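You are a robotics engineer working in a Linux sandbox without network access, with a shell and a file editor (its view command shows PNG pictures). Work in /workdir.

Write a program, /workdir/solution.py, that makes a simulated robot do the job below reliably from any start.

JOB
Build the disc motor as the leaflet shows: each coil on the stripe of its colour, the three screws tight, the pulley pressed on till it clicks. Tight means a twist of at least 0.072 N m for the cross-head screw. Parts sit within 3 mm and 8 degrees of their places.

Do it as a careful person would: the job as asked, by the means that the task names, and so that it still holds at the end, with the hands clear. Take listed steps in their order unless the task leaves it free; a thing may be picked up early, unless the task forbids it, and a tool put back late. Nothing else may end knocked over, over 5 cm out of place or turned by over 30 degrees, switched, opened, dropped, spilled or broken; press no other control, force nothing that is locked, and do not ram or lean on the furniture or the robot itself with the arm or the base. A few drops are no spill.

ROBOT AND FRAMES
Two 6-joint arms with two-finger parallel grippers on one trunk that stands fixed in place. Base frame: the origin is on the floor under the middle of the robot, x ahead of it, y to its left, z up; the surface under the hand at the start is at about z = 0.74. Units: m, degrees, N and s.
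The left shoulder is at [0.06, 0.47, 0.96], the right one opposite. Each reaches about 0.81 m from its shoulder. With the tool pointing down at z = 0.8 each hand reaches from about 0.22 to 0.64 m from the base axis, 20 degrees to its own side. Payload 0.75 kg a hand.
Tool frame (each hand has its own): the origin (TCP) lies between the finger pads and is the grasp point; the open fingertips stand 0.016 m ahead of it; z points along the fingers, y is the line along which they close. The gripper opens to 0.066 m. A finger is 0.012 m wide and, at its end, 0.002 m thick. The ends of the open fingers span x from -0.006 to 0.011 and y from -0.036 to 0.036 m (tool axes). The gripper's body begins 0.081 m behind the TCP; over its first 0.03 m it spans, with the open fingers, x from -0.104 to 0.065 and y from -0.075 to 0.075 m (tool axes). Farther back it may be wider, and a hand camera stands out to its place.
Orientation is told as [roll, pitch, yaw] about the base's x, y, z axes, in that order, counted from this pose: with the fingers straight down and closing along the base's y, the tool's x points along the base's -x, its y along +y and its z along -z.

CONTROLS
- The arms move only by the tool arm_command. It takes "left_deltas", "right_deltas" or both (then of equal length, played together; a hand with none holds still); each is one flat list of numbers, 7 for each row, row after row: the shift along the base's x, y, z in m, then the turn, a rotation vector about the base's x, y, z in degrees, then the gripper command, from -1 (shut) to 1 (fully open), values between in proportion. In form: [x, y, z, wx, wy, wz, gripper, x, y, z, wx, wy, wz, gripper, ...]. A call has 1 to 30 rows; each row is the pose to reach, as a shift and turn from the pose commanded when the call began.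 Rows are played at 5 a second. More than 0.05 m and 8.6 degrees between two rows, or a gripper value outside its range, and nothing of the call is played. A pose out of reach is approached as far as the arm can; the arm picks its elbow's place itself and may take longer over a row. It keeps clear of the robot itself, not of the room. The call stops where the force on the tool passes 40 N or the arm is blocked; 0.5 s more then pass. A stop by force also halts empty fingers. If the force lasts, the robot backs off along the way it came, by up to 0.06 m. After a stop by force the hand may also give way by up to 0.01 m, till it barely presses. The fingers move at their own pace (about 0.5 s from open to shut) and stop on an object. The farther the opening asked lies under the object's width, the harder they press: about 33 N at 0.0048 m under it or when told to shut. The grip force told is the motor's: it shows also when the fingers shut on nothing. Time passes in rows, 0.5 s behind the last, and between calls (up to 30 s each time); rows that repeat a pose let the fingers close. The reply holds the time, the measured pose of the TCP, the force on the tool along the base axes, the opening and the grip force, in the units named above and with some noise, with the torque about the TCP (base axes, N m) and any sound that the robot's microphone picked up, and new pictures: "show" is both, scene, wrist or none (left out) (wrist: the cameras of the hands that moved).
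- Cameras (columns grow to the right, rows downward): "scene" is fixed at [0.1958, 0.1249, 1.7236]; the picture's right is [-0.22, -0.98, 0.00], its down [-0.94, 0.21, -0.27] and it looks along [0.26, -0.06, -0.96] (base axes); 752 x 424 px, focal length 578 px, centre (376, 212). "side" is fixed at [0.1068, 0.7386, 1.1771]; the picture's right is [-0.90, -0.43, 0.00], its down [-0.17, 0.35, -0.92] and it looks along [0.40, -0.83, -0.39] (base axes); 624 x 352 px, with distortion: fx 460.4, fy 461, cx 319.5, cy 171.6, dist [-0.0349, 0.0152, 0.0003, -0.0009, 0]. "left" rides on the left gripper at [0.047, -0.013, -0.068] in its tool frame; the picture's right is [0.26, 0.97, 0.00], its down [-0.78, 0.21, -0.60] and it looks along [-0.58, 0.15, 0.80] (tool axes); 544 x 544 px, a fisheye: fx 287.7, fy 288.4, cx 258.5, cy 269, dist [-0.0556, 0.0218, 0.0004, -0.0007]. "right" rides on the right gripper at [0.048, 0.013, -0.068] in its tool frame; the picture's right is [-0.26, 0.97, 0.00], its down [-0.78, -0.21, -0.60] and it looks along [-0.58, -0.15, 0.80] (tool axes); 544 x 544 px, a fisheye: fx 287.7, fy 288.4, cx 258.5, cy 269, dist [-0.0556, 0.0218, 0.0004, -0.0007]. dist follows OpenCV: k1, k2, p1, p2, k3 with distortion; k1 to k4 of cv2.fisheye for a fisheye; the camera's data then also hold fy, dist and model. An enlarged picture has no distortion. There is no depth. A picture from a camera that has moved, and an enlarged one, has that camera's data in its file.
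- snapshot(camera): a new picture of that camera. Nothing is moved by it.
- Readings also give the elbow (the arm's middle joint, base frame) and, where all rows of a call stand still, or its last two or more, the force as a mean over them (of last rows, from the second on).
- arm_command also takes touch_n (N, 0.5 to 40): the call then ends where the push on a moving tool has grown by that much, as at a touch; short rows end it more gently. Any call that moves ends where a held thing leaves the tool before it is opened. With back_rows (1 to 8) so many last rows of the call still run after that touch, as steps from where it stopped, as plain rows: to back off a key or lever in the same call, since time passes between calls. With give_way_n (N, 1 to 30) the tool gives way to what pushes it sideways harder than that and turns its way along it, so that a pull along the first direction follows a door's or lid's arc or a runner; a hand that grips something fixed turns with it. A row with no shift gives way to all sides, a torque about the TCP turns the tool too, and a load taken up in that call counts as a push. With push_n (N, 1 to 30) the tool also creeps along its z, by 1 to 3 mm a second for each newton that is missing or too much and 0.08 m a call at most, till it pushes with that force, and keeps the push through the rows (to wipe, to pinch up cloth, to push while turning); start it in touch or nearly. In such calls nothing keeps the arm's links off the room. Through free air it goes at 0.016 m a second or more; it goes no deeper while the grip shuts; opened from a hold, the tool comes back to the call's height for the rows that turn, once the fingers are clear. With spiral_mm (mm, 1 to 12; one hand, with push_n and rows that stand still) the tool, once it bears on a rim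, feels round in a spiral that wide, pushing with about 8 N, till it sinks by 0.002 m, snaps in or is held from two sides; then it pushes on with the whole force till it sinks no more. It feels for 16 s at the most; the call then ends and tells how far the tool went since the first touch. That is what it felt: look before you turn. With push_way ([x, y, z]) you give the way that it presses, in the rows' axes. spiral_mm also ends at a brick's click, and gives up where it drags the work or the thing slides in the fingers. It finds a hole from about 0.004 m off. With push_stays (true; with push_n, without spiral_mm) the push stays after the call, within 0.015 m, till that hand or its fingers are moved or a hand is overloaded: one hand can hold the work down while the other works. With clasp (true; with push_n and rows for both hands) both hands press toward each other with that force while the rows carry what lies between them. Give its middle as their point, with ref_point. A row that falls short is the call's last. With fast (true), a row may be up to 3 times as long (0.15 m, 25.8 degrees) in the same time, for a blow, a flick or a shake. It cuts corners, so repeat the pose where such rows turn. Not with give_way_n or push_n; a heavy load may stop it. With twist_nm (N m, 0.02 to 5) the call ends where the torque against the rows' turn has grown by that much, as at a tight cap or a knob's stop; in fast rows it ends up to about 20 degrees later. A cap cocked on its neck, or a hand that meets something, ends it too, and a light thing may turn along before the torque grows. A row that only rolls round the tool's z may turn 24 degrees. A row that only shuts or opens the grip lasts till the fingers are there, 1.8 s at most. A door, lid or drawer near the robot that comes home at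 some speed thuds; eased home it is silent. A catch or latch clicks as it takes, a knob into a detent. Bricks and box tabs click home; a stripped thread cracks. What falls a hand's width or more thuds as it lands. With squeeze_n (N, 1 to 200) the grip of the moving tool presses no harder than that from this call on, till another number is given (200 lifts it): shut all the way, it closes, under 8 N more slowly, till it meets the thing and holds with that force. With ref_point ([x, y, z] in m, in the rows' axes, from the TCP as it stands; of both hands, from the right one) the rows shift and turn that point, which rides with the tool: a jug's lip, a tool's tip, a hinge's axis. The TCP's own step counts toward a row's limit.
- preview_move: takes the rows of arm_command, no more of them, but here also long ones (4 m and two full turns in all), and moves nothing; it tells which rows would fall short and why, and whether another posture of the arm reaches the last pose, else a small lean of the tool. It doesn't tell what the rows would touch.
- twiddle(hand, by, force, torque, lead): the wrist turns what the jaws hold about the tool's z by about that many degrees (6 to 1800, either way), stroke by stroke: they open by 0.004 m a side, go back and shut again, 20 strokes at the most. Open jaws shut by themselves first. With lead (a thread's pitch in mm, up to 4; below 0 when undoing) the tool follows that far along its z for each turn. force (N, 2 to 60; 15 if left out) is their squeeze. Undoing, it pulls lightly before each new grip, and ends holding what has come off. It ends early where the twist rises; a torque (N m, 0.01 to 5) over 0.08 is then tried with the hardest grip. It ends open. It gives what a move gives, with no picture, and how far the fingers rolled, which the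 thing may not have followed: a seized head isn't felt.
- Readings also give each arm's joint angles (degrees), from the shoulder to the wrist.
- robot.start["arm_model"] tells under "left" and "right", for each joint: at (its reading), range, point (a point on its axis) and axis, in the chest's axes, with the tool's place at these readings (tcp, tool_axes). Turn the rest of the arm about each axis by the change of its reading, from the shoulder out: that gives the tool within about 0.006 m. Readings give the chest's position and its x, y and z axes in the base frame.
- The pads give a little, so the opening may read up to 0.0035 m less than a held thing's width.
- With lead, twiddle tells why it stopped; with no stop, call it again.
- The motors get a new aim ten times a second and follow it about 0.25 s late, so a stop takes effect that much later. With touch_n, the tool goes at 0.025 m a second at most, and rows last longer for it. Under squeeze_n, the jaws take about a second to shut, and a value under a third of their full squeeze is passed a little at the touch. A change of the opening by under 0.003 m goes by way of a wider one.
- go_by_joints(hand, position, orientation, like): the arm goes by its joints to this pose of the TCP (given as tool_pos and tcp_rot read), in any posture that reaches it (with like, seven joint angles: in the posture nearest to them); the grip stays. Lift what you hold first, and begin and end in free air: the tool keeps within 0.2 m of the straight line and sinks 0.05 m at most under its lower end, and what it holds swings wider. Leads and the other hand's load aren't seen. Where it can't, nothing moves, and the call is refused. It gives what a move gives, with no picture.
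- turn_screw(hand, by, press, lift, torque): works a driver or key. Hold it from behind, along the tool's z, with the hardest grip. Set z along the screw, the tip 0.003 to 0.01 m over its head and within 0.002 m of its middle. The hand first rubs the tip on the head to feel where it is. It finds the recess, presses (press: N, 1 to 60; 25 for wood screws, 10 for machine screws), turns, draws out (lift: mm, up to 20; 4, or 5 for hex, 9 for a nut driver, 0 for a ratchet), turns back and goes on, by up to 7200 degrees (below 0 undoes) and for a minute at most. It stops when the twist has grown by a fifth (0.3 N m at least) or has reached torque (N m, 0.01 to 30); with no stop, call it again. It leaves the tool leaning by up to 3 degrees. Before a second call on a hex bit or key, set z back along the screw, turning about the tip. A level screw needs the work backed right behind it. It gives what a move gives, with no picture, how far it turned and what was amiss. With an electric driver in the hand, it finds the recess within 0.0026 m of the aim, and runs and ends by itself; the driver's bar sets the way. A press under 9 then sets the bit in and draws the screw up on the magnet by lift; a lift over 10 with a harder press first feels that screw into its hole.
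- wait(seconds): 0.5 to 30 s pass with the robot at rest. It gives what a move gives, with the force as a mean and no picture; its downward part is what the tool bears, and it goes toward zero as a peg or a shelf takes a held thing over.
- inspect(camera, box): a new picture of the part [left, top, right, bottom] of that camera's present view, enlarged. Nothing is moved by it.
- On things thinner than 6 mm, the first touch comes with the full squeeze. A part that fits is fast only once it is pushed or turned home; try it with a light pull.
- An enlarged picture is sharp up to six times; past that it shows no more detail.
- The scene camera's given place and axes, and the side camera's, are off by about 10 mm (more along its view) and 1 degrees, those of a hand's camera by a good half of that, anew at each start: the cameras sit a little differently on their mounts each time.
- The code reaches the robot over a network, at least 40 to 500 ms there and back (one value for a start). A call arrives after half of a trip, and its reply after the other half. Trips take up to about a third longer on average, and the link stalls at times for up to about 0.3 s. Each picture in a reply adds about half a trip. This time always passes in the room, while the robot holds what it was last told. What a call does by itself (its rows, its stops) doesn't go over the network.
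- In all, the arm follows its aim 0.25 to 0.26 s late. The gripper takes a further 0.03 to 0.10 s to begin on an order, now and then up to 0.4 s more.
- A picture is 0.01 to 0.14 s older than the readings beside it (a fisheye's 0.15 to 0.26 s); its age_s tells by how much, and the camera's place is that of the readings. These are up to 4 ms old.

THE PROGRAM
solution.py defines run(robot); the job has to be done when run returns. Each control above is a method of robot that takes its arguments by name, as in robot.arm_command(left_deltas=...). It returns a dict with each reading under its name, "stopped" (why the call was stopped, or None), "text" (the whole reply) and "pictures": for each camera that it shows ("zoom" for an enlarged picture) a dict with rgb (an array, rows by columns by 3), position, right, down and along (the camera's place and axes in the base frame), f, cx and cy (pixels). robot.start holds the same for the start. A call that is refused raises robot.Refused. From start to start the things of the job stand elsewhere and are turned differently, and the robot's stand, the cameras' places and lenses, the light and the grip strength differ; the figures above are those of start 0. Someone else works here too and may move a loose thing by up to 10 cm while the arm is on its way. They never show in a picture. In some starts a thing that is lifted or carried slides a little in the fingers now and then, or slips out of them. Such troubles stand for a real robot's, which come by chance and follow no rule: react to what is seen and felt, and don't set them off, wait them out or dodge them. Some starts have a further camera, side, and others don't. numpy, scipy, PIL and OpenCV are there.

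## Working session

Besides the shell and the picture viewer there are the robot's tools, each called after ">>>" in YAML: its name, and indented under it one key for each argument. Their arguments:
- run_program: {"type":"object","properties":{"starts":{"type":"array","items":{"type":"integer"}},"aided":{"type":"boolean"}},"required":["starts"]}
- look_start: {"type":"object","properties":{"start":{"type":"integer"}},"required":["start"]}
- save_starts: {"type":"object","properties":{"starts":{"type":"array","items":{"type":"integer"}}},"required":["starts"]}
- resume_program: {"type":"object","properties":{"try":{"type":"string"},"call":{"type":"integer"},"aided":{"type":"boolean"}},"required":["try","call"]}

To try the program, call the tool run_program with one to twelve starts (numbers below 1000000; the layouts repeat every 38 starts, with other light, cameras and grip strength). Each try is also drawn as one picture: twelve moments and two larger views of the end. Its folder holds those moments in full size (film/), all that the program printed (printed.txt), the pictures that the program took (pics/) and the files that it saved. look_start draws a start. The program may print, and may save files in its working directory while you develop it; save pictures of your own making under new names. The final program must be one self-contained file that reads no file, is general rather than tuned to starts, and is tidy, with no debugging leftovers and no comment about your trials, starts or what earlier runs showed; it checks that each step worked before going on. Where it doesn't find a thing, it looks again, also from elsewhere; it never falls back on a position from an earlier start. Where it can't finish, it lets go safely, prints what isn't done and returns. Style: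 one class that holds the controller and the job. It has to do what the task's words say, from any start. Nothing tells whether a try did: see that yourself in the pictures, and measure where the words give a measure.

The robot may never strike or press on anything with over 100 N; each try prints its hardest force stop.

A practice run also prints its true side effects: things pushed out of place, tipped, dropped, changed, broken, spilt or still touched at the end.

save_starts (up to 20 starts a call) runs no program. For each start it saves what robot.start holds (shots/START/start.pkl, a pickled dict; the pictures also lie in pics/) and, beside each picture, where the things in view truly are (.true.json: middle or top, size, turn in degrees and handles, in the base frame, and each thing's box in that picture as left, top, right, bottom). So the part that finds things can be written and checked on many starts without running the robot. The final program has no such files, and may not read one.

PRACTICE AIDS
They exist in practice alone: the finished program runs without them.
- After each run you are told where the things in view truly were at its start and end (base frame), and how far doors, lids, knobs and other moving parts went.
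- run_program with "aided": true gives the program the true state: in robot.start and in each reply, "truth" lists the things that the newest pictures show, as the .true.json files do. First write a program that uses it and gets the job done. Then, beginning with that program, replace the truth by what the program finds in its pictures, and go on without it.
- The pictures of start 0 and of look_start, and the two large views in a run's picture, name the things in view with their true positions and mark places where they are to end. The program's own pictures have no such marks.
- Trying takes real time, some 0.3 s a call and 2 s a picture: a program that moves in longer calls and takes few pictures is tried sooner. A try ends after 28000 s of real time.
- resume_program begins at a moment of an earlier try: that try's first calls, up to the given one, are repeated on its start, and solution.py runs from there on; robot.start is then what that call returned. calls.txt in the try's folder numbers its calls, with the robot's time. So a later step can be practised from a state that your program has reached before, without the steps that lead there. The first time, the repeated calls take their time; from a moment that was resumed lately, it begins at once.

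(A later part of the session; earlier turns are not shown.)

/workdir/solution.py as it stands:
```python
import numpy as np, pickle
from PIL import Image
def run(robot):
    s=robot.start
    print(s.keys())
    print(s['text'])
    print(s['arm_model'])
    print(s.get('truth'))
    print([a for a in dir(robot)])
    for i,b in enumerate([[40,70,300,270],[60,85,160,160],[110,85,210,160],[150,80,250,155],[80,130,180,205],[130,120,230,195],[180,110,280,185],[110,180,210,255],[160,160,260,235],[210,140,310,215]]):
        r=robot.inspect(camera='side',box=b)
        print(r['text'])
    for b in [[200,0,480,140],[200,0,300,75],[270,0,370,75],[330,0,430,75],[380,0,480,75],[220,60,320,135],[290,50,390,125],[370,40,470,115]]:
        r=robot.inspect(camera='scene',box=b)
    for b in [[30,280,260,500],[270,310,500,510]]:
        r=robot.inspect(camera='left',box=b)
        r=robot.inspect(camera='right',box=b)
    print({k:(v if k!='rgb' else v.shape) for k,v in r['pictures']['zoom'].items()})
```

```bash
cd /workdir; cat > lay.py <<'E'
import json,glob,pickle,sys
for s in range(0,26):
    T={}
    for f in glob.glob(f'shots/{s}/pics/*.true.json'):
        for t in json.load(open(f))['things']:
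            T[(t['name'],tuple(t['centre']))]=t
    d=pickle.load(open(f'shots/{s}/start.pkl','rb'))
    print('==',s,list(d['pictures']),d['left_tool_pos'],d['right_tool_pos'], d['pictures']['scene']['position'],d['pictures']['scene']['rgb'].shape,d['pictures']['left']['rgb'].shape,d['pictures']['left']['f'])
    print('  ',' | '.join(f"{k[0].replace('cross-head ','').replace('three-armed end ','').replace('black magnet ','').replace('brass spacer ','').replace('ball ','').replace('orange ','').replace('motor kit ','')} {t['centre'][0]:.3f},{t['centre'][1]:.3f},{t['centre'][2]:.3f} y{t['yaw']:.0f}"+(f" T{t['tilt']}" if t['tilt'] else '') for k,t in sorted(T.items())))
E
python3 lay.py
```

```text
== 0 ['scene', 'right', 'left', 'side'] [0.3589, 0.2131, 1.0167] [0.3399, -0.0913, 0.9988] [0.1958 0.1249 1.7236] (424, 752, 3) (544, 544, 3) 287.7
   bearing 0.355,0.045,0.761 y-90 | bearing 0.415,0.045,0.761 y-90 | rotor 0.376,0.202,0.791 y127 | blue coil 0.311,0.073,0.758 y60 | blue coil 0.392,-0.222,0.758 y-176 | sleeve 0.506,0.229,0.749 y-176 T90 | screw 0.292,-0.244,0.750 y2 | screw 0.320,-0.211,0.759 y21 | screw 0.416,-0.325,0.759 y27 | board 0.450,-0.070,0.766 y-90 | pulley 0.507,0.046,0.757 y-35 | red coil 0.550,0.313,0.749 y163 | red coil 0.600,0.035,0.755 y-7 T27 | plate 0.521,-0.260,0.768 y-90 | yellow coil 0.492,0.144,0.758 y-88 | yellow coil 0.599,-0.107,0.755 y131 T29
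== 1 ['scene', 'right', 'left', 'side'] [0.3498, 0.0394, 1.0054] [0.4001, -0.337, 1.0593] [ 0.279  -0.1154  1.7392] (424, 752, 3) (544, 544, 3) 287.7
   bearing 0.355,-0.055,0.761 y-90 | bearing 0.415,-0.055,0.761 y-90 | rotor 0.421,0.100,0.791 y-180 | blue coil 0.358,0.001,0.758 y-94 | blue coil 0.600,0.012,0.755 y17 T25 | sleeve 0.428,-0.303,0.755 y77 | screw 0.316,-0.308,0.759 y175 | screw 0.397,-0.020,0.759 y-72 | motor base 0.471,-0.170,0.780 y-90 | pulley 0.292,-0.031,0.748 y-89 | red coil 0.513,0.103,0.758 y-94 | red coil 0.598,-0.107,0.755 y-47 T31 | stubby screwdriver 0.365,-0.409,0.797 y-84 T83 | plate 0.521,-0.360,0.768 y-90 | yellow coil 0.529,0.207,0.749 y-85 | yellow coil 0.614,0.093,0.753 y93 T90
== 2 ['scene', 'right', 'left', 'side'] [0.3512, 0.0091, 0.9606] [0.3926, -0.4301, 1.0094] [ 0.0944 -0.2446  2.1432] (424, 752, 3) (544, 544, 3) 287.7
   bearing 0.355,-0.055,0.761 y-90 | bearing 0.415,-0.055,0.761 y-90 | rotor 0.342,0.058,0.791 y-104 | blue coil 0.443,0.209,0.749 y100 | blue coil 0.589,-0.091,0.758 y136 | sleeve 0.281,-0.324,0.746 y57 | screw 0.319,-0.323,0.759 y-70 | screw 0.348,-0.093,0.759 y-43 | screw 0.494,-0.073,0.759 y-48 | pulley 0.302,-0.255,0.754 y36 T27 | red coil 0.319,-0.139,0.758 y167 | red coil 0.498,0.129,0.749 y86 | stubby screwdriver 0.365,-0.409,0.797 y-84 T83 | plate 0.521,-0.360,0.768 y-90 | yellow coil 0.578,0.149,0.749 y134 | yellow coil 0.620,0.067,0.749 y90
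== 3 ['scene', 'right', 'left', 'side'] [0.3268, 0.1333, 0.9968] [0.3743, -0.1839, 1.01] [ 0.2117 -0.7961  1.4079] (424, 752, 3) (544, 544, 3) 287.7
   bearing 0.355,-0.005,0.761 y-90 | bearing 0.415,-0.005,0.761 y-90 | rotor 0.347,0.091,0.791 y-87 | blue coil 0.411,-0.278,0.758 y-10 | blue coil 0.542,0.175,0.755 y141 T27 | sleeve 0.361,-0.146,0.755 y0 | screw 0.313,0.003,0.759 y-49 | screw 0.406,-0.214,0.759 y7 | screw 0.422,-0.360,0.759 y79 | pulley 0.301,-0.290,0.754 y-178 T25 | red coil 0.301,-0.122,0.755 y136 T28 | red coil 0.597,0.196,0.749 y-149 | stubby screwdriver 0.365,-0.358,0.797 y-84 T83 | plate 0.521,-0.310,0.768 y-90 | yellow coil 0.442,0.071,0.758 y94 | yellow coil 0.584,-0.157,0.758 y-8
== 4 ['scene', 'right', 'left', 'side'] [0.3206, 0.149, 1.0125] [0.3955, -0.1293, 0.9615] [ 0.1383 -0.1673  1.6857] (424, 752, 3) (544, 544, 3) 287.7
   bearing 0.355,0.045,0.761 y-90 | bearing 0.415,0.045,0.761 y-90 | rotor 0.343,0.153,0.791 y-151 | blue coil 0.565,0.246,0.749 y-32 | blue coil 0.586,0.050,0.758 y56 | sleeve 0.499,0.155,0.755 y-126 | screw 0.320,-0.161,0.759 y-109 | screw 0.341,-0.128,0.759 y-100 | screw 0.437,0.091,0.759 y-148 | motor base 0.471,-0.070,0.780 y-90 | pulley 0.413,-0.216,0.757 y172 | red coil 0.352,-0.062,0.758 y71 | red coil 0.490,0.214,0.758 y-118 | plate 0.521,-0.260,0.768 y-90 | yellow coil 0.468,0.043,0.758 y147 | yellow coil 0.588,0.121,0.758 y-130
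== 5 ['scene', 'right', 'left', 'side'] [0.3127, 0.1652, 1.0658] [0.3197, -0.1497, 1.0544] [0.7571 0.0703 1.6959] (424, 752, 3) (544, 544, 3) 287.7
   bearing 0.405,-0.005,0.761 y-90 | bearing 0.465,-0.005,0.761 y-90 | rotor 0.437,0.186,0.782 y-105 | blue coil 0.390,0.084,0.758 y138 | blue coil 0.440,-0.236,0.758 y81 | sleeve 0.536,0.046,0.755 y97 | screw 0.341,-0.296,0.750 y-14 | screw 0.462,-0.272,0.759 y157 | screw 0.468,-0.305,0.759 y-147 | pulley 0.351,-0.072,0.754 y-175 T25 | red coil 0.558,0.163,0.758 y-104 | red coil 0.648,0.168,0.755 y74 T29 | stubby screwdriver 0.415,-0.359,0.797 y-84 T83 | plate 0.571,-0.310,0.768 y-90 | yellow coil 0.649,-0.078,0.755 y-57 T28 | yellow coil 0.652,-0.135,0.754 y-104 T32
== 6 ['scene', 'right', 'left', 'side'] [0.3501, 0.0332, 0.9844] [0.3469, -0.2925, 1.0896] [ 0.0903 -0.2835  1.711 ] (424, 752, 3) (544, 544, 3) 287.7
   bearing 0.355,-0.055,0.761 y-90 | bearing 0.415,-0.055,0.761 y-90 | rotor 0.356,0.050,0.791 y-172 | blue coil 0.338,-0.197,0.758 y32 | blue coil 0.598,-0.036,0.755 y151 T29 | sleeve 0.297,-0.145,0.746 y-41 | screw 0.381,-0.277,0.759 y-156 | screw 0.521,0.017,0.759 y-141 | screw 0.585,-0.141,0.759 y148 | pulley 0.430,-0.286,0.757 y-75 | red coil 0.315,-0.244,0.758 y83 | red coil 0.424,0.168,0.749 y-61 | stubby screwdriver 0.365,-0.409,0.797 y-84 T83 | plate 0.521,-0.360,0.768 y-90 | yellow coil 0.579,0.071,0.758 y124 | yellow coil 0.600,0.114,0.754 y-90 T31
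== 7 ['scene', 'right', 'left', 'side'] [0.2804, 0.0693, 1.0771] [0.3538, -0.2214, 0.997] [-0.013  -0.3677  2.0432] (424, 752, 3) (544, 544, 3) 287.7
   bearing 0.355,-0.055,0.761 y-90 | bearing 0.415,-0.055,0.761 y-90 | rotor 0.353,0.112,0.791 y-168 | blue coil 0.402,-0.007,0.758 y-105 | blue coil 0.462,0.004,0.758 y144 | sleeve 0.426,-0.315,0.755 y-161 | screw 0.311,-0.231,0.759 y111 | screw 0.366,0.007,0.759 y178 | screw 0.577,-0.092,0.759 y43 | pulley 0.327,-0.172,0.757 y47 | red coil 0.300,-0.102,0.755 y-107 T27 | red coil 0.556,0.148,0.749 y84 | stubby screwdriver 0.365,-0.409,0.797 y-84 T83 | plate 0.521,-0.360,0.768 y-90 | yellow coil 0.300,0.022,0.755 y-134 T27 | yellow coil 0.469,0.144,0.749 y145
== 8 ['scene', 'right', 'left', 'side'] [0.3779, 0.1762, 1.0016] [0.2754, -0.085, 1.0495] [ 0.3614 -0.0287  1.742 ] (424, 752, 3) (544, 544, 3) 287.7
   bearing 0.355,0.045,0.761 y-90 | bearing 0.415,0.045,0.761 y-90 | rotor 0.406,0.240,0.782 y-116 | blue coil 0.430,-0.233,0.758 y49 | blue coil 0.529,0.159,0.758 y-35 | sleeve 0.580,0.196,0.755 y3 | screw 0.349,-0.040,0.759 y117 | screw 0.507,-0.166,0.759 y-90 | screw 0.511,-0.350,0.759 y-149 | pulley 0.301,0.059,0.754 y-42 T25 | red coil 0.598,0.254,0.749 y10 | red coil 0.615,-0.121,0.753 y-92 T90 | stubby screwdriver 0.365,-0.309,0.797 y-84 T83 | plate 0.521,-0.260,0.768 y-90 | yellow coil 0.599,0.056,0.755 y-8 T28 | yellow coil 0.653,0.183,0.749 y-7
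== 9 ['scene', 'right', 'left', 'side'] [0.3007, 0.1861, 1.0858] [0.3462, -0.0627, 0.9617] [0.1072 0.6724 1.453 ] (424, 752, 3) (544, 544, 3) 287.7
   bearing 0.355,0.145,0.761 y-90 | bearing 0.415,0.145,0.761 y-90 | rotor 0.378,0.267,0.791 y-46 | blue coil 0.301,0.048,0.755 y0 T29 | blue coil 0.652,0.293,0.749 y95 | sleeve 0.325,-0.155,0.755 y174 | screw 0.311,0.001,0.759 y-62 | screw 0.438,-0.211,0.759 y103 | screw 0.446,-0.250,0.759 y52 | pulley 0.425,-0.100,0.757 y-13 | red coil 0.300,0.146,0.754 y99 T27 | red coil 0.531,0.204,0.758 y58 | stubby screwdriver 0.365,-0.208,0.797 y-84 T83 | plate 0.521,-0.160,0.768 y-90 | yellow coil 0.559,0.151,0.758 y-51 | yellow coil 0.563,0.295,0.758 y107
== 10 ['scene', 'right', 'left', 'side'] [0.2742, 0.0909, 1.0522] [0.3557, -0.2182, 0.9979] [ 0.106  -0.1923  1.7021] (424, 752, 3) (544, 544, 3) 287.7
   bearing 0.355,-0.055,0.761 y-90 | bearing 0.415,-0.055,0.761 y-90 | rotor 0.510,0.163,0.782 y-11 | blue coil 0.320,-0.269,0.758 y-3 | blue coil 0.340,0.132,0.749 y-145 | sleeve 0.409,0.014,0.755 y-19 | screw 0.314,-0.181,0.759 y-148 | screw 0.318,-0.402,0.759 y-54 | screw 0.376,-0.351,0.759 y9 | pulley 0.336,0.050,0.757 y-75 | red coil 0.426,0.137,0.749 y-88 | red coil 0.605,-0.109,0.753 y-91 T22 | stubby screwdriver 0.365,-0.409,0.797 y-84 T83 | plate 0.521,-0.360,0.768 y-90 | yellow coil 0.314,-0.147,0.758 y-84 | yellow coil 0.563,-0.012,0.758 y104
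== 11 ['scene', 'right', 'left', 'side'] [0.3333, 0.1149, 1.0194] [0.3601, -0.2119, 0.999] [0.2643 0.5889 1.5381] (424, 752, 3) (544, 544, 3) 287.7
   bearing 0.355,0.045,0.761 y-90 | bearing 0.415,0.045,0.761 y-90 | rotor 0.444,0.249,0.782 y-48 | blue coil 0.290,-0.052,0.749 y-48 | blue coil 0.599,-0.121,0.755 y-69 T28 | sleeve 0.300,-0.243,0.749 y89 T90 | screw 0.292,-0.138,0.750 y178 | screw 0.397,-0.207,0.759 y25 | screw 0.603,-0.026,0.750 y113 | pulley 0.291,0.075,0.748 y-49 | red coil 0.490,0.148,0.758 y-74 | red coil 0.583,0.247,0.749 y96 | stubby screwdriver 0.365,-0.309,0.797 y-84 T83 | plate 0.521,-0.260,0.768 y-90 | yellow coil 0.550,0.137,0.758 y134 | yellow coil 0.626,0.215,0.749 y-1
== 12 ['scene', 'right', 'left', 'side'] [0.2647, 0.1155, 1.0745] [0.3679, -0.1972, 1.0382] [ 0.4975 -0.0981  2.1308] (424, 752, 3) (544, 544, 3) 287.7
   bearing 0.355,0.045,0.761 y-90 | bearing 0.415,0.045,0.761 y-90 | rotor 0.390,0.145,0.798 y-90 | blue coil 0.542,0.246,0.749 y-88 | blue coil 0.599,0.006,0.755 y-93 T37 | sleeve 0.386,-0.207,0.755 y-40 | screw 0.334,-0.122,0.759 y168 | screw 0.345,-0.041,0.759 y18 | screw 0.485,0.028,0.759 y-81 | pulley 0.425,-0.329,0.757 y145 | red coil 0.277,-0.031,0.749 y-3 | red coil 0.593,0.277,0.749 y-38 | stubby screwdriver 0.365,-0.309,0.797 y-84 T83 | plate 0.521,-0.260,0.768 y-90 | yellow coil 0.341,0.240,0.749 y-63 | yellow coil 0.424,0.243,0.749 y-8
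== 13 ['scene', 'right', 'left', 'side'] [0.3665, 0.2003, 1.0444] [0.3916, -0.1406, 0.9625] [ 0.0689 -0.0118  1.7228] (424, 752, 3) (544, 544, 3) 287.7
   bearing 0.355,0.045,0.761 y-90 | bearing 0.415,0.045,0.761 y-90 | rotor 0.358,0.217,0.780 y93 T20 | blue coil 0.335,-0.135,0.758 y-28 | blue coil 0.417,0.105,0.758 y117 | sleeve 0.545,0.104,0.755 y-12 | screw 0.294,-0.030,0.750 y120 | screw 0.319,-0.199,0.759 y-18 | screw 0.417,-0.249,0.759 y-16 | pulley 0.334,-0.251,0.757 y-164 | red coil 0.298,0.119,0.754 y83 T25 | red coil 0.552,0.146,0.758 y-9 | stubby screwdriver 0.365,-0.309,0.797 y-83 T83 | plate 0.521,-0.260,0.768 y-90 | yellow coil 0.445,0.234,0.749 y179 | yellow coil 0.577,0.211,0.758 y142
== 14 ['scene', 'right', 'left', 'side'] [0.338, 0.1007, 1.0464] [0.3808, -0.1692, 0.9917] [ 0.7264 -0.4454  1.6062] (424, 752, 3) (544, 544, 3) 287.7
   bearing 0.355,0.045,0.761 y-90 | bearing 0.415,0.045,0.761 y-90 | rotor 0.390,0.145,0.798 y-90 | blue coil 0.427,-0.226,0.758 y156 | blue coil 0.503,0.194,0.758 y159 | sleeve 0.292,-0.154,0.746 y-19 | screw 0.291,0.000,0.750 y176 | screw 0.292,-0.249,0.750 y-115 | screw 0.612,0.094,0.750 y-117 | pulley 0.300,-0.063,0.753 y-140 T23 | red coil 0.380,0.249,0.749 y-72 | red coil 0.572,0.112,0.758 y-143 | stubby screwdriver 0.365,-0.309,0.797 y-84 T83 | plate 0.521,-0.260,0.768 y-90 | yellow coil 0.588,-0.063,0.758 y-56 | yellow coil 0.722,0.171,0.749 y-174
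== 15 ['scene', 'right', 'left', 'side'] [0.3228, 0.1437, 1.0534] [0.3656, -0.1999, 1.0172] [ 0.1233 -0.1171  1.7015] (424, 752, 3) (544, 544, 3) 287.7
   bearing 0.355,0.045,0.761 y-90 | bearing 0.415,0.045,0.761 y-90 | rotor 0.351,0.226,0.782 y-76 | blue coil 0.328,-0.118,0.758 y1 | blue coil 0.586,0.005,0.758 y-74 | sleeve 0.438,-0.266,0.755 y-27 | screw 0.313,0.120,0.759 y176 | screw 0.330,-0.151,0.759 y-84 | screw 0.372,-0.240,0.759 y39 | pulley 0.291,-0.282,0.748 y54 | red coil 0.558,0.245,0.749 y174 | red coil 0.608,0.147,0.749 y-93 | stubby screwdriver 0.365,-0.308,0.797 y-84 T83 | plate 0.521,-0.260,0.768 y-90 | yellow coil 0.481,0.085,0.758 y137 | yellow coil 0.491,0.286,0.749 y-2
== 16 ['scene', 'right', 'left', 'side'] [0.2747, 0.0902, 1.0575] [0.3686, -0.1953, 1.0177] [ 0.6552 -0.0943  1.6915] (424, 752, 3) (544, 544, 3) 287.7
   bearing 0.305,-0.055,0.761 y-90 | bearing 0.365,-0.055,0.761 y-90 | rotor 0.315,0.088,0.791 y-159 | blue coil 0.286,-0.192,0.758 y-40 | blue coil 0.561,-0.019,0.753 y168 T90 | sleeve 0.404,-0.435,0.755 y99 | screw 0.362,0.001,0.759 y4 | screw 0.535,-0.181,0.759 y-74 | motor base 0.421,-0.170,0.780 y-90 | board 0.400,-0.170,0.766 y-90 | pulley 0.348,-0.354,0.757 y-179 | red coil 0.503,0.166,0.749 y-25 | red coil 0.539,0.061,0.758 y3 | plate 0.471,-0.360,0.768 y-90 | yellow coil 0.430,0.169,0.749 y51 | yellow coil 0.448,-0.050,0.758 y79
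== 17 ['scene', 'right', 'left', 'side'] [0.3159, 0.1595, 1.0815] [0.385, -0.1585, 0.9626] [ 0.2536 -0.1754  1.7455] (424, 752, 3) (544, 544, 3) 287.7
   bearing 0.355,0.045,0.761 y-90 | bearing 0.415,0.045,0.761 y-90 | rotor 0.490,0.254,0.782 y169 | blue coil 0.509,0.165,0.758 y140 | blue coil 0.680,0.169,0.749 y-19 | sleeve 0.491,-0.186,0.755 y-139 | screw 0.312,-0.174,0.759 y-57 | screw 0.339,0.006,0.759 y-134 | screw 0.438,-0.288,0.759 y-140 | pulley 0.392,-0.207,0.757 y78 | red coil 0.373,0.245,0.749 y10 | red coil 0.522,0.040,0.758 y-44 | stubby screwdriver 0.365,-0.308,0.797 y-84 T83 | plate 0.521,-0.260,0.768 y-90 | yellow coil 0.301,0.051,0.755 y13 T27 | yellow coil 0.589,0.267,0.749 y-19
== 18 ['scene', 'right', 'left', 'side'] [0.2694, 0.1051, 1.08] [0.3102, -0.1685, 1.0666] [ 0.1131 -0.1766  1.7522] (424, 752, 3) (544, 544, 3) 287.7
   bearing 0.355,0.045,0.761 y-90 | bearing 0.415,0.045,0.761 y-90 | rotor 0.355,0.151,0.791 y-177 | blue coil 0.600,-0.050,0.755 y44 T28 | blue coil 0.660,0.246,0.749 y126 | sleeve 0.545,0.148,0.755 y102 | screw 0.293,-0.268,0.750 y112 | screw 0.293,0.052,0.750 y-101 | screw 0.354,-0.103,0.759 y-47 | pulley 0.292,-0.102,0.748 y61 | red coil 0.301,0.011,0.754 y-94 T31 | red coil 0.470,0.061,0.758 y20 | stubby screwdriver 0.365,-0.308,0.797 y-83 T83 | plate 0.521,-0.260,0.768 y-90 | yellow coil 0.478,0.223,0.755 y-20 T32 | yellow coil 0.557,0.241,0.753 y174 T90
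== 19 ['scene', 'right', 'left', 'side'] [0.2765, 0.0841, 1.0712] [0.309, -0.1712, 1.0562] [ 0.0973 -0.1934  2.0721] (424, 752, 3) (544, 544, 3) 287.7
   bearing 0.355,-0.005,0.761 y-90 | bearing 0.415,-0.005,0.761 y-90 | rotor 0.424,0.157,0.791 y93 | blue coil 0.302,-0.233,0.755 y-6 T32 | blue coil 0.506,0.124,0.758 y104 | sleeve 0.297,-0.043,0.749 y90 T90 | screw 0.378,-0.271,0.759 y159 | screw 0.433,-0.285,0.759 y153 | screw 0.505,-0.396,0.759 y-180 | pulley 0.312,-0.105,0.757 y-146 | red coil 0.347,0.075,0.758 y-13 | red coil 0.479,0.038,0.758 y29 | stubby screwdriver 0.365,-0.358,0.797 y-83 T83 | plate 0.521,-0.310,0.768 y-90 | yellow coil 0.568,0.091,0.758 y88 | yellow coil 0.583,0.192,0.753 y6 T90
== 20 ['scene', 'right', 'left', 'side'] [0.3265, 0.1345, 1.0171] [0.383, -0.1642, 0.9629] [ 0.2668 -0.1824  1.7646] (424, 752, 3) (544, 544, 3) 287.7
   bearing 0.355,0.045,0.761 y-90 | bearing 0.415,0.045,0.761 y-90 | rotor 0.390,0.145,0.798 y-90 | blue coil 0.587,0.012,0.758 y103 | blue coil 0.615,0.118,0.753 y174 T90 | sleeve 0.600,-0.045,0.750 y173 T38 | screw 0.292,-0.215,0.750 y-39 | screw 0.302,-0.157,0.750 y125 | screw 0.586,-0.076,0.759 y44 | pulley 0.347,-0.041,0.757 y-13 | red coil 0.299,0.143,0.754 y54 T25 | red coil 0.567,0.254,0.749 y-124 | stubby screwdriver 0.365,-0.309,0.797 y-84 T83 | plate 0.521,-0.260,0.768 y-90 | yellow coil 0.292,0.049,0.749 y118 | yellow coil 0.408,0.240,0.749 y7
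== 21 ['scene', 'right', 'left', 'side'] [0.2756, 0.0845, 1.0811] [0.3921, -0.2552, 1.0578] [ 0.2563 -0.0747  1.7658] (424, 752, 3) (544, 544, 3) 287.7
   bearing 0.355,-0.005,0.761 y-90 | bearing 0.415,-0.005,0.761 y-90 | rotor 0.344,0.164,0.791 y-124 | blue coil 0.502,-0.016,0.758 y-79 | blue coil 0.525,0.226,0.749 y178 | sleeve 0.278,-0.006,0.746 y-34 | screw 0.340,-0.288,0.759 y87 | screw 0.406,-0.340,0.759 y-32 | screw 0.576,-0.214,0.759 y158 | pulley 0.596,-0.084,0.755 y-132 T32 | red coil 0.312,0.050,0.758 y-20 | red coil 0.586,0.077,0.758 y69 | stubby screwdriver 0.365,-0.359,0.797 y-83 T83 | plate 0.521,-0.310,0.768 y-90 | yellow coil 0.479,0.091,0.758 y-159 | yellow coil 0.617,-0.200,0.753 y-133 T90
== 22 ['scene', 'right', 'left', 'side'] [0.3516, -0.0089, 0.9604] [0.3375, -0.3536, 1.0845] [-0.0368 -0.0337  2.044 ] (424, 752, 3) (544, 544, 3) 287.7
   bearing 0.355,-0.105,0.761 y-90 | bearing 0.415,-0.105,0.761 y-90 | rotor 0.390,-0.005,0.798 y-90 | blue coil 0.409,0.090,0.749 y-30 | blue coil 0.599,-0.195,0.756 y167 T46 | sleeve 0.440,-0.436,0.755 y-53 | screw 0.299,-0.324,0.743 y92 T81 | screw 0.428,-0.484,0.759 y53 | screw 0.481,-0.127,0.759 y75 | pulley 0.331,-0.392,0.757 y-90 | red coil 0.292,0.079,0.749 y-150 | red coil 0.323,-0.234,0.758 y-42 | stubby screwdriver 0.365,-0.459,0.797 y-84 T83 | plate 0.521,-0.410,0.768 y-90 | yellow coil 0.553,0.098,0.749 y-164 | yellow coil 0.604,0.069,0.749 y3
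== 23 ['scene', 'right', 'left', 'side'] [0.2752, 0.0864, 1.075] [0.318, -0.1531, 1.0701] [0.5508 0.0601 1.7216] (424, 752, 3) (544, 544, 3) 287.7
   bearing 0.355,-0.055,0.761 y-90 | bearing 0.415,-0.055,0.761 y-90 | rotor 0.352,0.098,0.791 y-137 | blue coil 0.533,-0.007,0.758 y115 | blue coil 0.659,0.126,0.749 y-100 | sleeve 0.415,0.002,0.755 y95 | screw 0.432,-0.381,0.759 y-71 | screw 0.490,-0.073,0.759 y68 | motor base 0.471,-0.170,0.780 y-90 | board 0.450,-0.170,0.766 y-90 | pulley 0.409,-0.320,0.757 y-111 | red coil 0.537,0.138,0.753 y-87 T90 | red coil 0.547,-0.056,0.758 y-106 | plate 0.521,-0.360,0.768 y-90 | yellow coil 0.494,0.148,0.749 y107 | yellow coil 0.576,-0.011,0.758 y179
== 24 ['scene', 'right', 'left', 'side'] [0.3472, 0.0599, 0.9954] [0.3821, -0.2943, 1.0323] [ 0.1904 -0.2369  1.7216] (424, 752, 3) (544, 544, 3) 287.7
   bearing 0.355,-0.055,0.761 y-90 | bearing 0.415,-0.055,0.761 y-90 | rotor 0.390,0.045,0.798 y-90 | blue coil 0.479,0.124,0.755 y145 T29 | blue coil 0.496,-0.067,0.758 y-102 | sleeve 0.579,-0.306,0.755 y-58 | screw 0.320,-0.065,0.759 y-71 | screw 0.363,-0.219,0.759 y139 | screw 0.594,-0.191,0.750 y26 | pulley 0.417,-0.296,0.757 y63 | red coil 0.380,0.142,0.749 y-48 | red coil 0.563,0.165,0.749 y-58 | stubby screwdriver 0.365,-0.409,0.797 y-84 T83 | plate 0.521,-0.360,0.768 y-90 | yellow coil 0.599,-0.053,0.755 y-68 T28 | yellow coil 0.599,0.110,0.755 y60 T28
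== 25 ['scene', 'right', 'left', 'side'] [0.3186, 0.1539, 1.0658] [0.3871, -0.1539, 0.9624] [ 0.1557 -0.1408  1.734 ] (424, 752, 3) (544, 544, 3) 287.7
   bearing 0.355,0.045,0.761 y-90 | bearing 0.415,0.045,0.761 y-90 | rotor 0.355,0.214,0.791 y-72 | blue coil 0.322,-0.172,0.758 y-152 | blue coil 0.473,0.190,0.758 y52 | sleeve 0.294,0.104,0.749 y98 T90 | screw 0.301,-0.105,0.750 y103 | screw 0.324,-0.210,0.759 y-127 | screw 0.340,-0.239,0.759 y105 | pulley 0.312,-0.284,0.757 y-28 | red coil 0.575,0.129,0.758 y-98 | red coil 0.586,-0.048,0.758 y-162 | stubby screwdriver 0.365,-0.309,0.797 y-83 T83 | plate 0.521,-0.260,0.768 y-90 | yellow coil 0.301,-0.003,0.755 y68 T28 | yellow coil 0.600,0.247,0.749 y-161
```

```bash
cd /workdir; python3 -c "
import cv2,numpy,scipy,PIL;print(cv2.__version__,numpy.__version__,scipy.__version__,PIL.__version__)
import importlib
for m in ['matplotlib','sklearn','torch','numba','skimage']:
    try: importlib.import_module(m);print(m,'ok')
    except Exception as e: print(m,'no')
"; which gcc cc; mkdir -p v; cat > mont.py <<'E'
import sys,cv2,numpy as np
def mont(ims,cols,w=None,labels=None):
    if w: ims=[cv2.resize(i,(w,int(i.shape[0]*w/i.shape[1])),interpolation=cv2.INTER_AREA if w<i.shape[1] else cv2.INTER_CUBIC) for i in ims]
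    H=max(i.shape[0] for i in ims);W=max(i.shape[1] for i in ims)
    rows=(len(ims)+cols-1)//cols
    o=np.zeros((rows*H,cols*W,3),np.uint8)
    for k,i in enumerate(ims):
        y,x=(k//cols)*H,(k%cols)*W
        o[y:y+i.shape[0],x:x+i.shape[1]]=i
        if labels: cv2.putText(o,str(labels[k]),(x+3,y+14),0,0.5,(0,255,255),1)
    return o
if __name__=='__main__':
    out,cols,w=sys.argv[1],int(sys.argv[2]),int(sys.argv[3])
    fs=sys.argv[4:]
    cv2.imwrite(out,mont([cv2.imread(f) for f in fs],cols,w,[f.split('/')[-1][:-4] for f in fs]))
E
python3 -c "
import pickle,cv2
from mont import mont
ims=[pickle.load(open(f'shots/{s}/start.pkl','rb'))['pictures']['scene']['rgb'][...,::-1] for s in range(1,13)]
cv2.imwrite('v/a.png',mont(ims,3,600,list(range(1,13))))
"
```

```text
4.12.0 2.3.5 1.16.1 12.3.0
matplotlib no
sklearn no
torch no
numba no
skimage nowhich: no gcc in (/usr/local/sbin:/usr/local/bin:/usr/sbin:/usr/bin:/sbin:/bin)
which: no cc in (/usr/local/sbin:/usr/local/bin:/usr/sbin:/usr/bin:/sbin:/bin)
```

View /workdir/v/a.png

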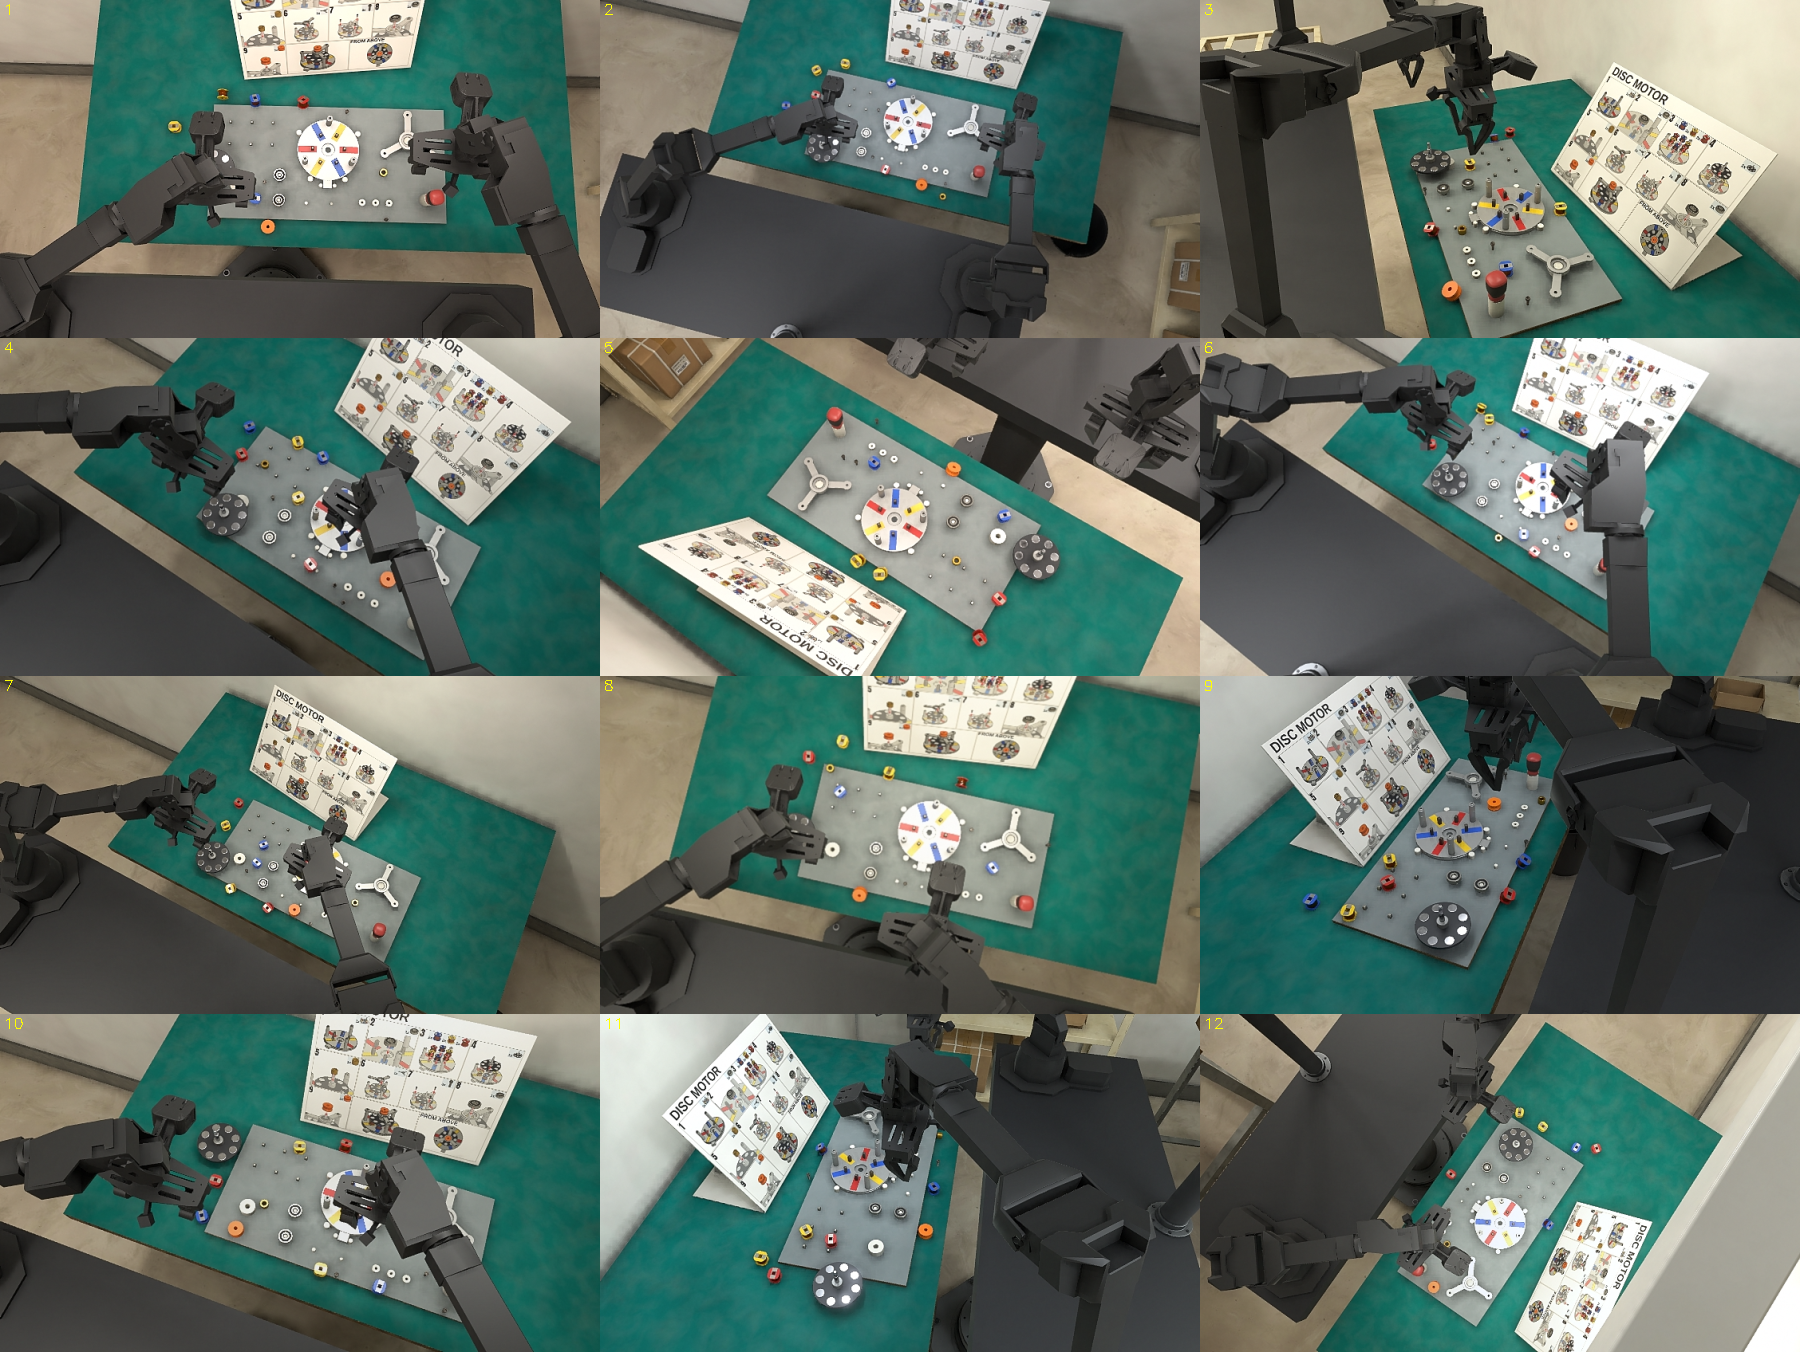

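```bash
cd /workdir; cat > devlib.py <<'E'
import numpy as np, pickle, time
from scipy.spatial.transform import Rotation as Rot
R0=np.diag([-1.,1,-1])
def rpy2R(a): return Rot.from_euler('xyz',a,degrees=True).as_matrix()@R0
class Dev:
    def __init__(s,robot):
        s.r=robot; s.last=robot.start; s.grip={'left':1.,'right':1.}; s.log=[]; s.n=0
    def pose(s,h): return np.array(s.last[h+'_tool_pos']),rpy2R(s.last[h+'_tcp_rot'])
    def call(s,name,**k):
        t=time.time()
        r=getattr(s.r,name)(**k); s.n+=1
        if 'time_s' in r and 'left_tool_pos' in r: s.last=r
        s.log.append((name,k,{a:b for a,b in r.items() if a!='pictures'},{c:{a:b for a,b in p.items() if a!='rgb'} for c,p in r.get('pictures',{}).items()}))
        return r
    def rel(s,h,dp=(0,0,0),dw=(0,0,0),grip=None,step=0.03,hold=1,n=None,**k):
        dp=np.array(dp,float);dw=np.array(dw,float)
        if grip is not None: s.grip[h]=grip
        n=n or int(max(1,np.ceil(np.linalg.norm(dp)/step),np.ceil(np.linalg.norm(dw)/8)))
        rows=[[*(dp*i/n),*(dw*i/n),s.grip[h]] for i in range(1,n+1)]
        rows+= [rows[-1]]*hold
        return s.call('arm_command',**{h+'_deltas':[float(x) for r in rows for x in r]},**k)
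    def goto(s,h,p,rpy=(0,0,0),it=1,**k):
        R=rpy2R(rpy)
        for _ in range(it):
            p0,Rc=s.pose(h)
            r=s.rel(h,np.array(p)-p0,Rot.from_matrix(R@Rc.T).as_rotvec(degrees=True),**k)
        return r
    def show(s,h,tag=''):
        r=s.last
        print(s.n,tag,'t',r['time_s'],h,np.round(r[h+'_tool_pos'],4),r[h+'_tcp_rot'],'F',r[h+'_wrist_force'],'T',r[h+'_wrist_torque'],'gap',r[h+'_finger_gap'],r[h+'_finger_force'],'stop',r['stopped'])
    def save(s): pickle.dump(s.log,open('log.pkl','wb'))
E
cat > e1.py <<'E'
def run(robot):
    d=Dev(robot)
    t0=time.time()
    d.goto('left',(0.35,0.33,1.0)); d.show('left')
    d.goto('right',(0.35,-0.40,1.0)); d.show('right')
    print(d.last['text'])
    d.call('snapshot',camera='scene')
    d.call('inspect',camera='scene',box=[380,120,540,230])
    d.call('inspect',camera='scene',box=[490,110,650,200])
    d.call('inspect',camera='scene',box=[480,180,640,270])
    for p,rpy in [((0.47,-0.07,0.90),(0,0,0)),((0.47,-0.07,0.83),(0,0,0)),((0.47,-0.07,0.85),(0,30,0)),((0.47,-0.07,0.83),(0,0,90)),((0.52,-0.26,0.83),(0,0,0)),((0.365,-0.29,0.88),(0,0,0)),((0.32,-0.211,0.80),(0,0,0)),((0.392,-0.222,0.80),(0,0,0))]:
        q=d.pose('right')[0]
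        if q[2]<0.87 and np.linalg.norm(q[:2]-p[:2])>0.08: d.rel('right',(0,0,0.88-q[2]))
        d.goto('right',p,rpy); d.show('right',str(p))
        d.goto('right',p,rpy); d.show('right')
        t=time.time();d.call('snapshot',camera='right');print('snap',time.time()-t)
        t=time.time();d.call('inspect',camera='right',box=[130,110,370,350]);print('insp',time.time()-t)
    d.rel('right',(0,0,0.1)); d.goto('right',(0.35,-0.40,1.0))
    for p,rpy in [((0.415,0.045,0.81),(0,0,0)),((0.507,0.046,0.81),(0,0,0)),((0.492,0.144,0.81),(0,0,0)),((0.506,0.229,0.80),(0,0,0)),((0.376,0.202,0.87),(0,0,0))]:
        if p[2]>0.85: d.rel('left',(0,0,0.08))
        d.goto('left',p,rpy); d.show('left',str(p))
        d.goto('left',p,rpy); d.show('left')
        d.call('snapshot',camera='left')
        d.call('inspect',camera='left',box=[170,110,410,350])
    print('real',time.time()-t0)
    d.save()
E
cat devlib.py e1.py > solution.py
```

```text
(no output)
```

>>> run_program:
  starts: [0]
  aided: true

```text
start 0: the program ran to its end; ended at 54 s after 63 calls; force stops 5, the hardest at 60 N; side effects: none; picture: runs/004_start0/film.png
truly, at the start (base frame, m): red coil middle [0.55, 0.313, 0.749], turned 163.0 degrees; yellow coil middle [0.492, 0.144, 0.758], turned -88.0 degrees; blue coil middle [0.392, -0.222, 0.758], turned -176.0 degrees; red coil middle [0.6, 0.035, 0.755], turned -7.0 degrees; yellow coil middle [0.599, -0.107, 0.755], turned 131.0 degrees; blue coil middle [0.311, 0.073, 0.758], turned 60.0 degrees; ball bearing middle [0.415, 0.045, 0.761], turned -90.0 degrees; ball bearing middle [0.355, 0.045, 0.761], turned -90.0 degrees; black magnet rotor middle [0.376, 0.202, 0.791], turned 127.0 degrees; brass spacer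 sleeve middle [0.506, 0.229, 0.749], turned -176.0 degrees; three-armed end plate middle [0.521, -0.26, 0.768], turned -90.0 degrees; cross-head screw middle [0.416, -0.325, 0.759], turned 27.0 degrees; cross-head screw middle [0.32, -0.211, 0.759], turned 21.0 degrees; cross-head screw middle [0.292, -0.244, 0.75], turned 2.0 degrees; orange pulley middle [0.507, 0.046, 0.757], turned -35.0 degrees; motor kit board middle [0.45, -0.07, 0.766], turned -90.0 degrees
truly, at the end (base frame, m): red coil middle [0.55, 0.313, 0.749], turned 163.0 degrees; yellow coil middle [0.492, 0.144, 0.758], turned -88.0 degrees; blue coil middle [0.392, -0.222, 0.758], turned -176.0 degrees; red coil middle [0.6, 0.035, 0.755], turned -7.0 degrees; yellow coil middle [0.599, -0.107, 0.755], turned 131.0 degrees; blue coil middle [0.311, 0.073, 0.758], turned 60.0 degrees; ball bearing middle [0.415, 0.045, 0.761], turned -90.0 degrees; ball bearing middle [0.355, 0.045, 0.761], turned -90.0 degrees; black magnet rotor middle [0.376, 0.202, 0.791], turned 127.0 degrees; brass spacer sleeve middle [0.506, 0.229, 0.749], turned -176.0 degrees; three-armed end plate middle [0.521, -0.26, 0.768], turned -90.0 degrees; cross-head screw middle [0.416, -0.325, 0.759], turned 27.0 degrees; cross-head screw middle [0.32, -0.211, 0.759], turned 21.0 degrees; cross-head screw middle [0.292, -0.244, 0.75], turned 2.0 degrees; orange pulley middle [0.507, 0.046, 0.757], turned -35.0 degrees; stubby screwdriver middle [0.364, -0.308, 0.797], turned -116.0 degrees
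0.0662 0.1 stop stopped in row 5 (right hand): the force on the tool passed its limit at 60 N (the readings are from after the stop); the commanded pose is now the measured one
34  t 31.4 right [ 0.3548 -0.2522  0.8569] [0.8, -3.6, -4.5] F [-0.9, -1.5, 5.2] T [-0.25, -0.2, -0.18] gap 0.0662 0.1 stop stopped in row 3 (right hand): the force on the tool passed its limit at 59 N (the readings are from after the stop); the commanded pose is now the measured one
snap 2.0142910480499268
insp 1.9326403141021729
37 (0.392, -0.222, 0.8) t 32.6 right [ 0.3591 -0.251   0.8571] [0.8, -3.1, -6.3] F [4.5, 3.9, 6.0] T [-0.48, 0.34, -0.16] gap 0.0662 0.0 stop stopped in row 3 (right hand): the force on the tool passed its limit at 45 N (the readings are from after the stop); the commanded pose is now the measured one
38  t 33.6 right [ 0.362  -0.2497  0.8565] [0.4, -2.5, -7.2] F [5.4, 5.4, 5.3] T [-0.44, 0.34, -0.1] gap 0.0662 0.0 stop stopped in row 3 (right hand): the force on the tool passed its limit at 47 N (the readings are from after the stop); the commanded pose is now the measured one
snap 2.271099328994751
insp 1.7748029232025146
43 (0.415, 0.045, 0.81) t 40.6 left [0.4102 0.0497 0.8082] [0.3, 0.0, -0.2] F [-11.2, 12.7, 2.1] T [-0.35, -0.13, 0.0] gap 0.0661 0.0 stop None
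44  t 41.6 left [0.4153 0.044  0.8104] [0.1, -0.2, -0.1] F [-11.7, 14.4, 1.1] T [-0.17, -0.34, -0.05] gap 0.0661 0.1 stop None
47 (0.507, 0.046, 0.81) t 43.2 left [0.4892 0.045  0.8089] [-0.2, -0.4, 0.5] F [1.8, -1.0, 2.4] T [0.17, 0.01, 0.03] gap 0.0661 0.1 stop None
48  t 44.0 left [0.4892 0.045  0.8087] [-0.2, -0.3, 0.4] F [-1.4, 2.3, 3.3] T [0.02, -0.17, 0.01] gap 0.0661 0.0 stop None
51 (0.492, 0.144, 0.81) t 45.8 left [0.4877 0.1476 0.7976] [0.7, 1.3, 0.1] F [13.2, -8.5, -3.6] T [0.27, 0.23, -0.04] gap 0.0661 0.1 stop None
52  t 46.8 left [0.4912 0.1447 0.8064] [0.1, 0.5, -0.1] F [0.3, 0.1, -6.6] T [-0.27, -0.21, 0.04] gap 0.0661 0.0 stop None
55 (0.506, 0.229, 0.8) t 48.4 left [0.5076 0.2266 0.8045] [-0.4, -0.2, -0.1] F [15.0, -7.8, -4.4] T [0.03, 0.34, 0.06] gap 0.0661 0.0 stop None
56  t 49.4 left [0.5046 0.2277 0.8011] [-0.3, 0.0, -0.1] F [15.8, -9.0, -4.4] T [0.15, 0.34, 0.02] gap 0.0661 0.0 stop None
60 (0.376, 0.202, 0.87) t 52.8 left [0.3806 0.2004 0.8772] [0.1, -0.9, 0.0] F [11.6, -8.5, -2.4] T [0.15, 0.34, 0.03] gap 0.0661 0.1 stop None
61  t 53.7 left [0.3759 0.2022 0.8726] [0.1, -0.4, 0.1] F [8.9, -6.1, -2.0] T [0.28, 0.22, -0.04] gap 0.0661 0.1 stop None
real 96.2301766872406
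```

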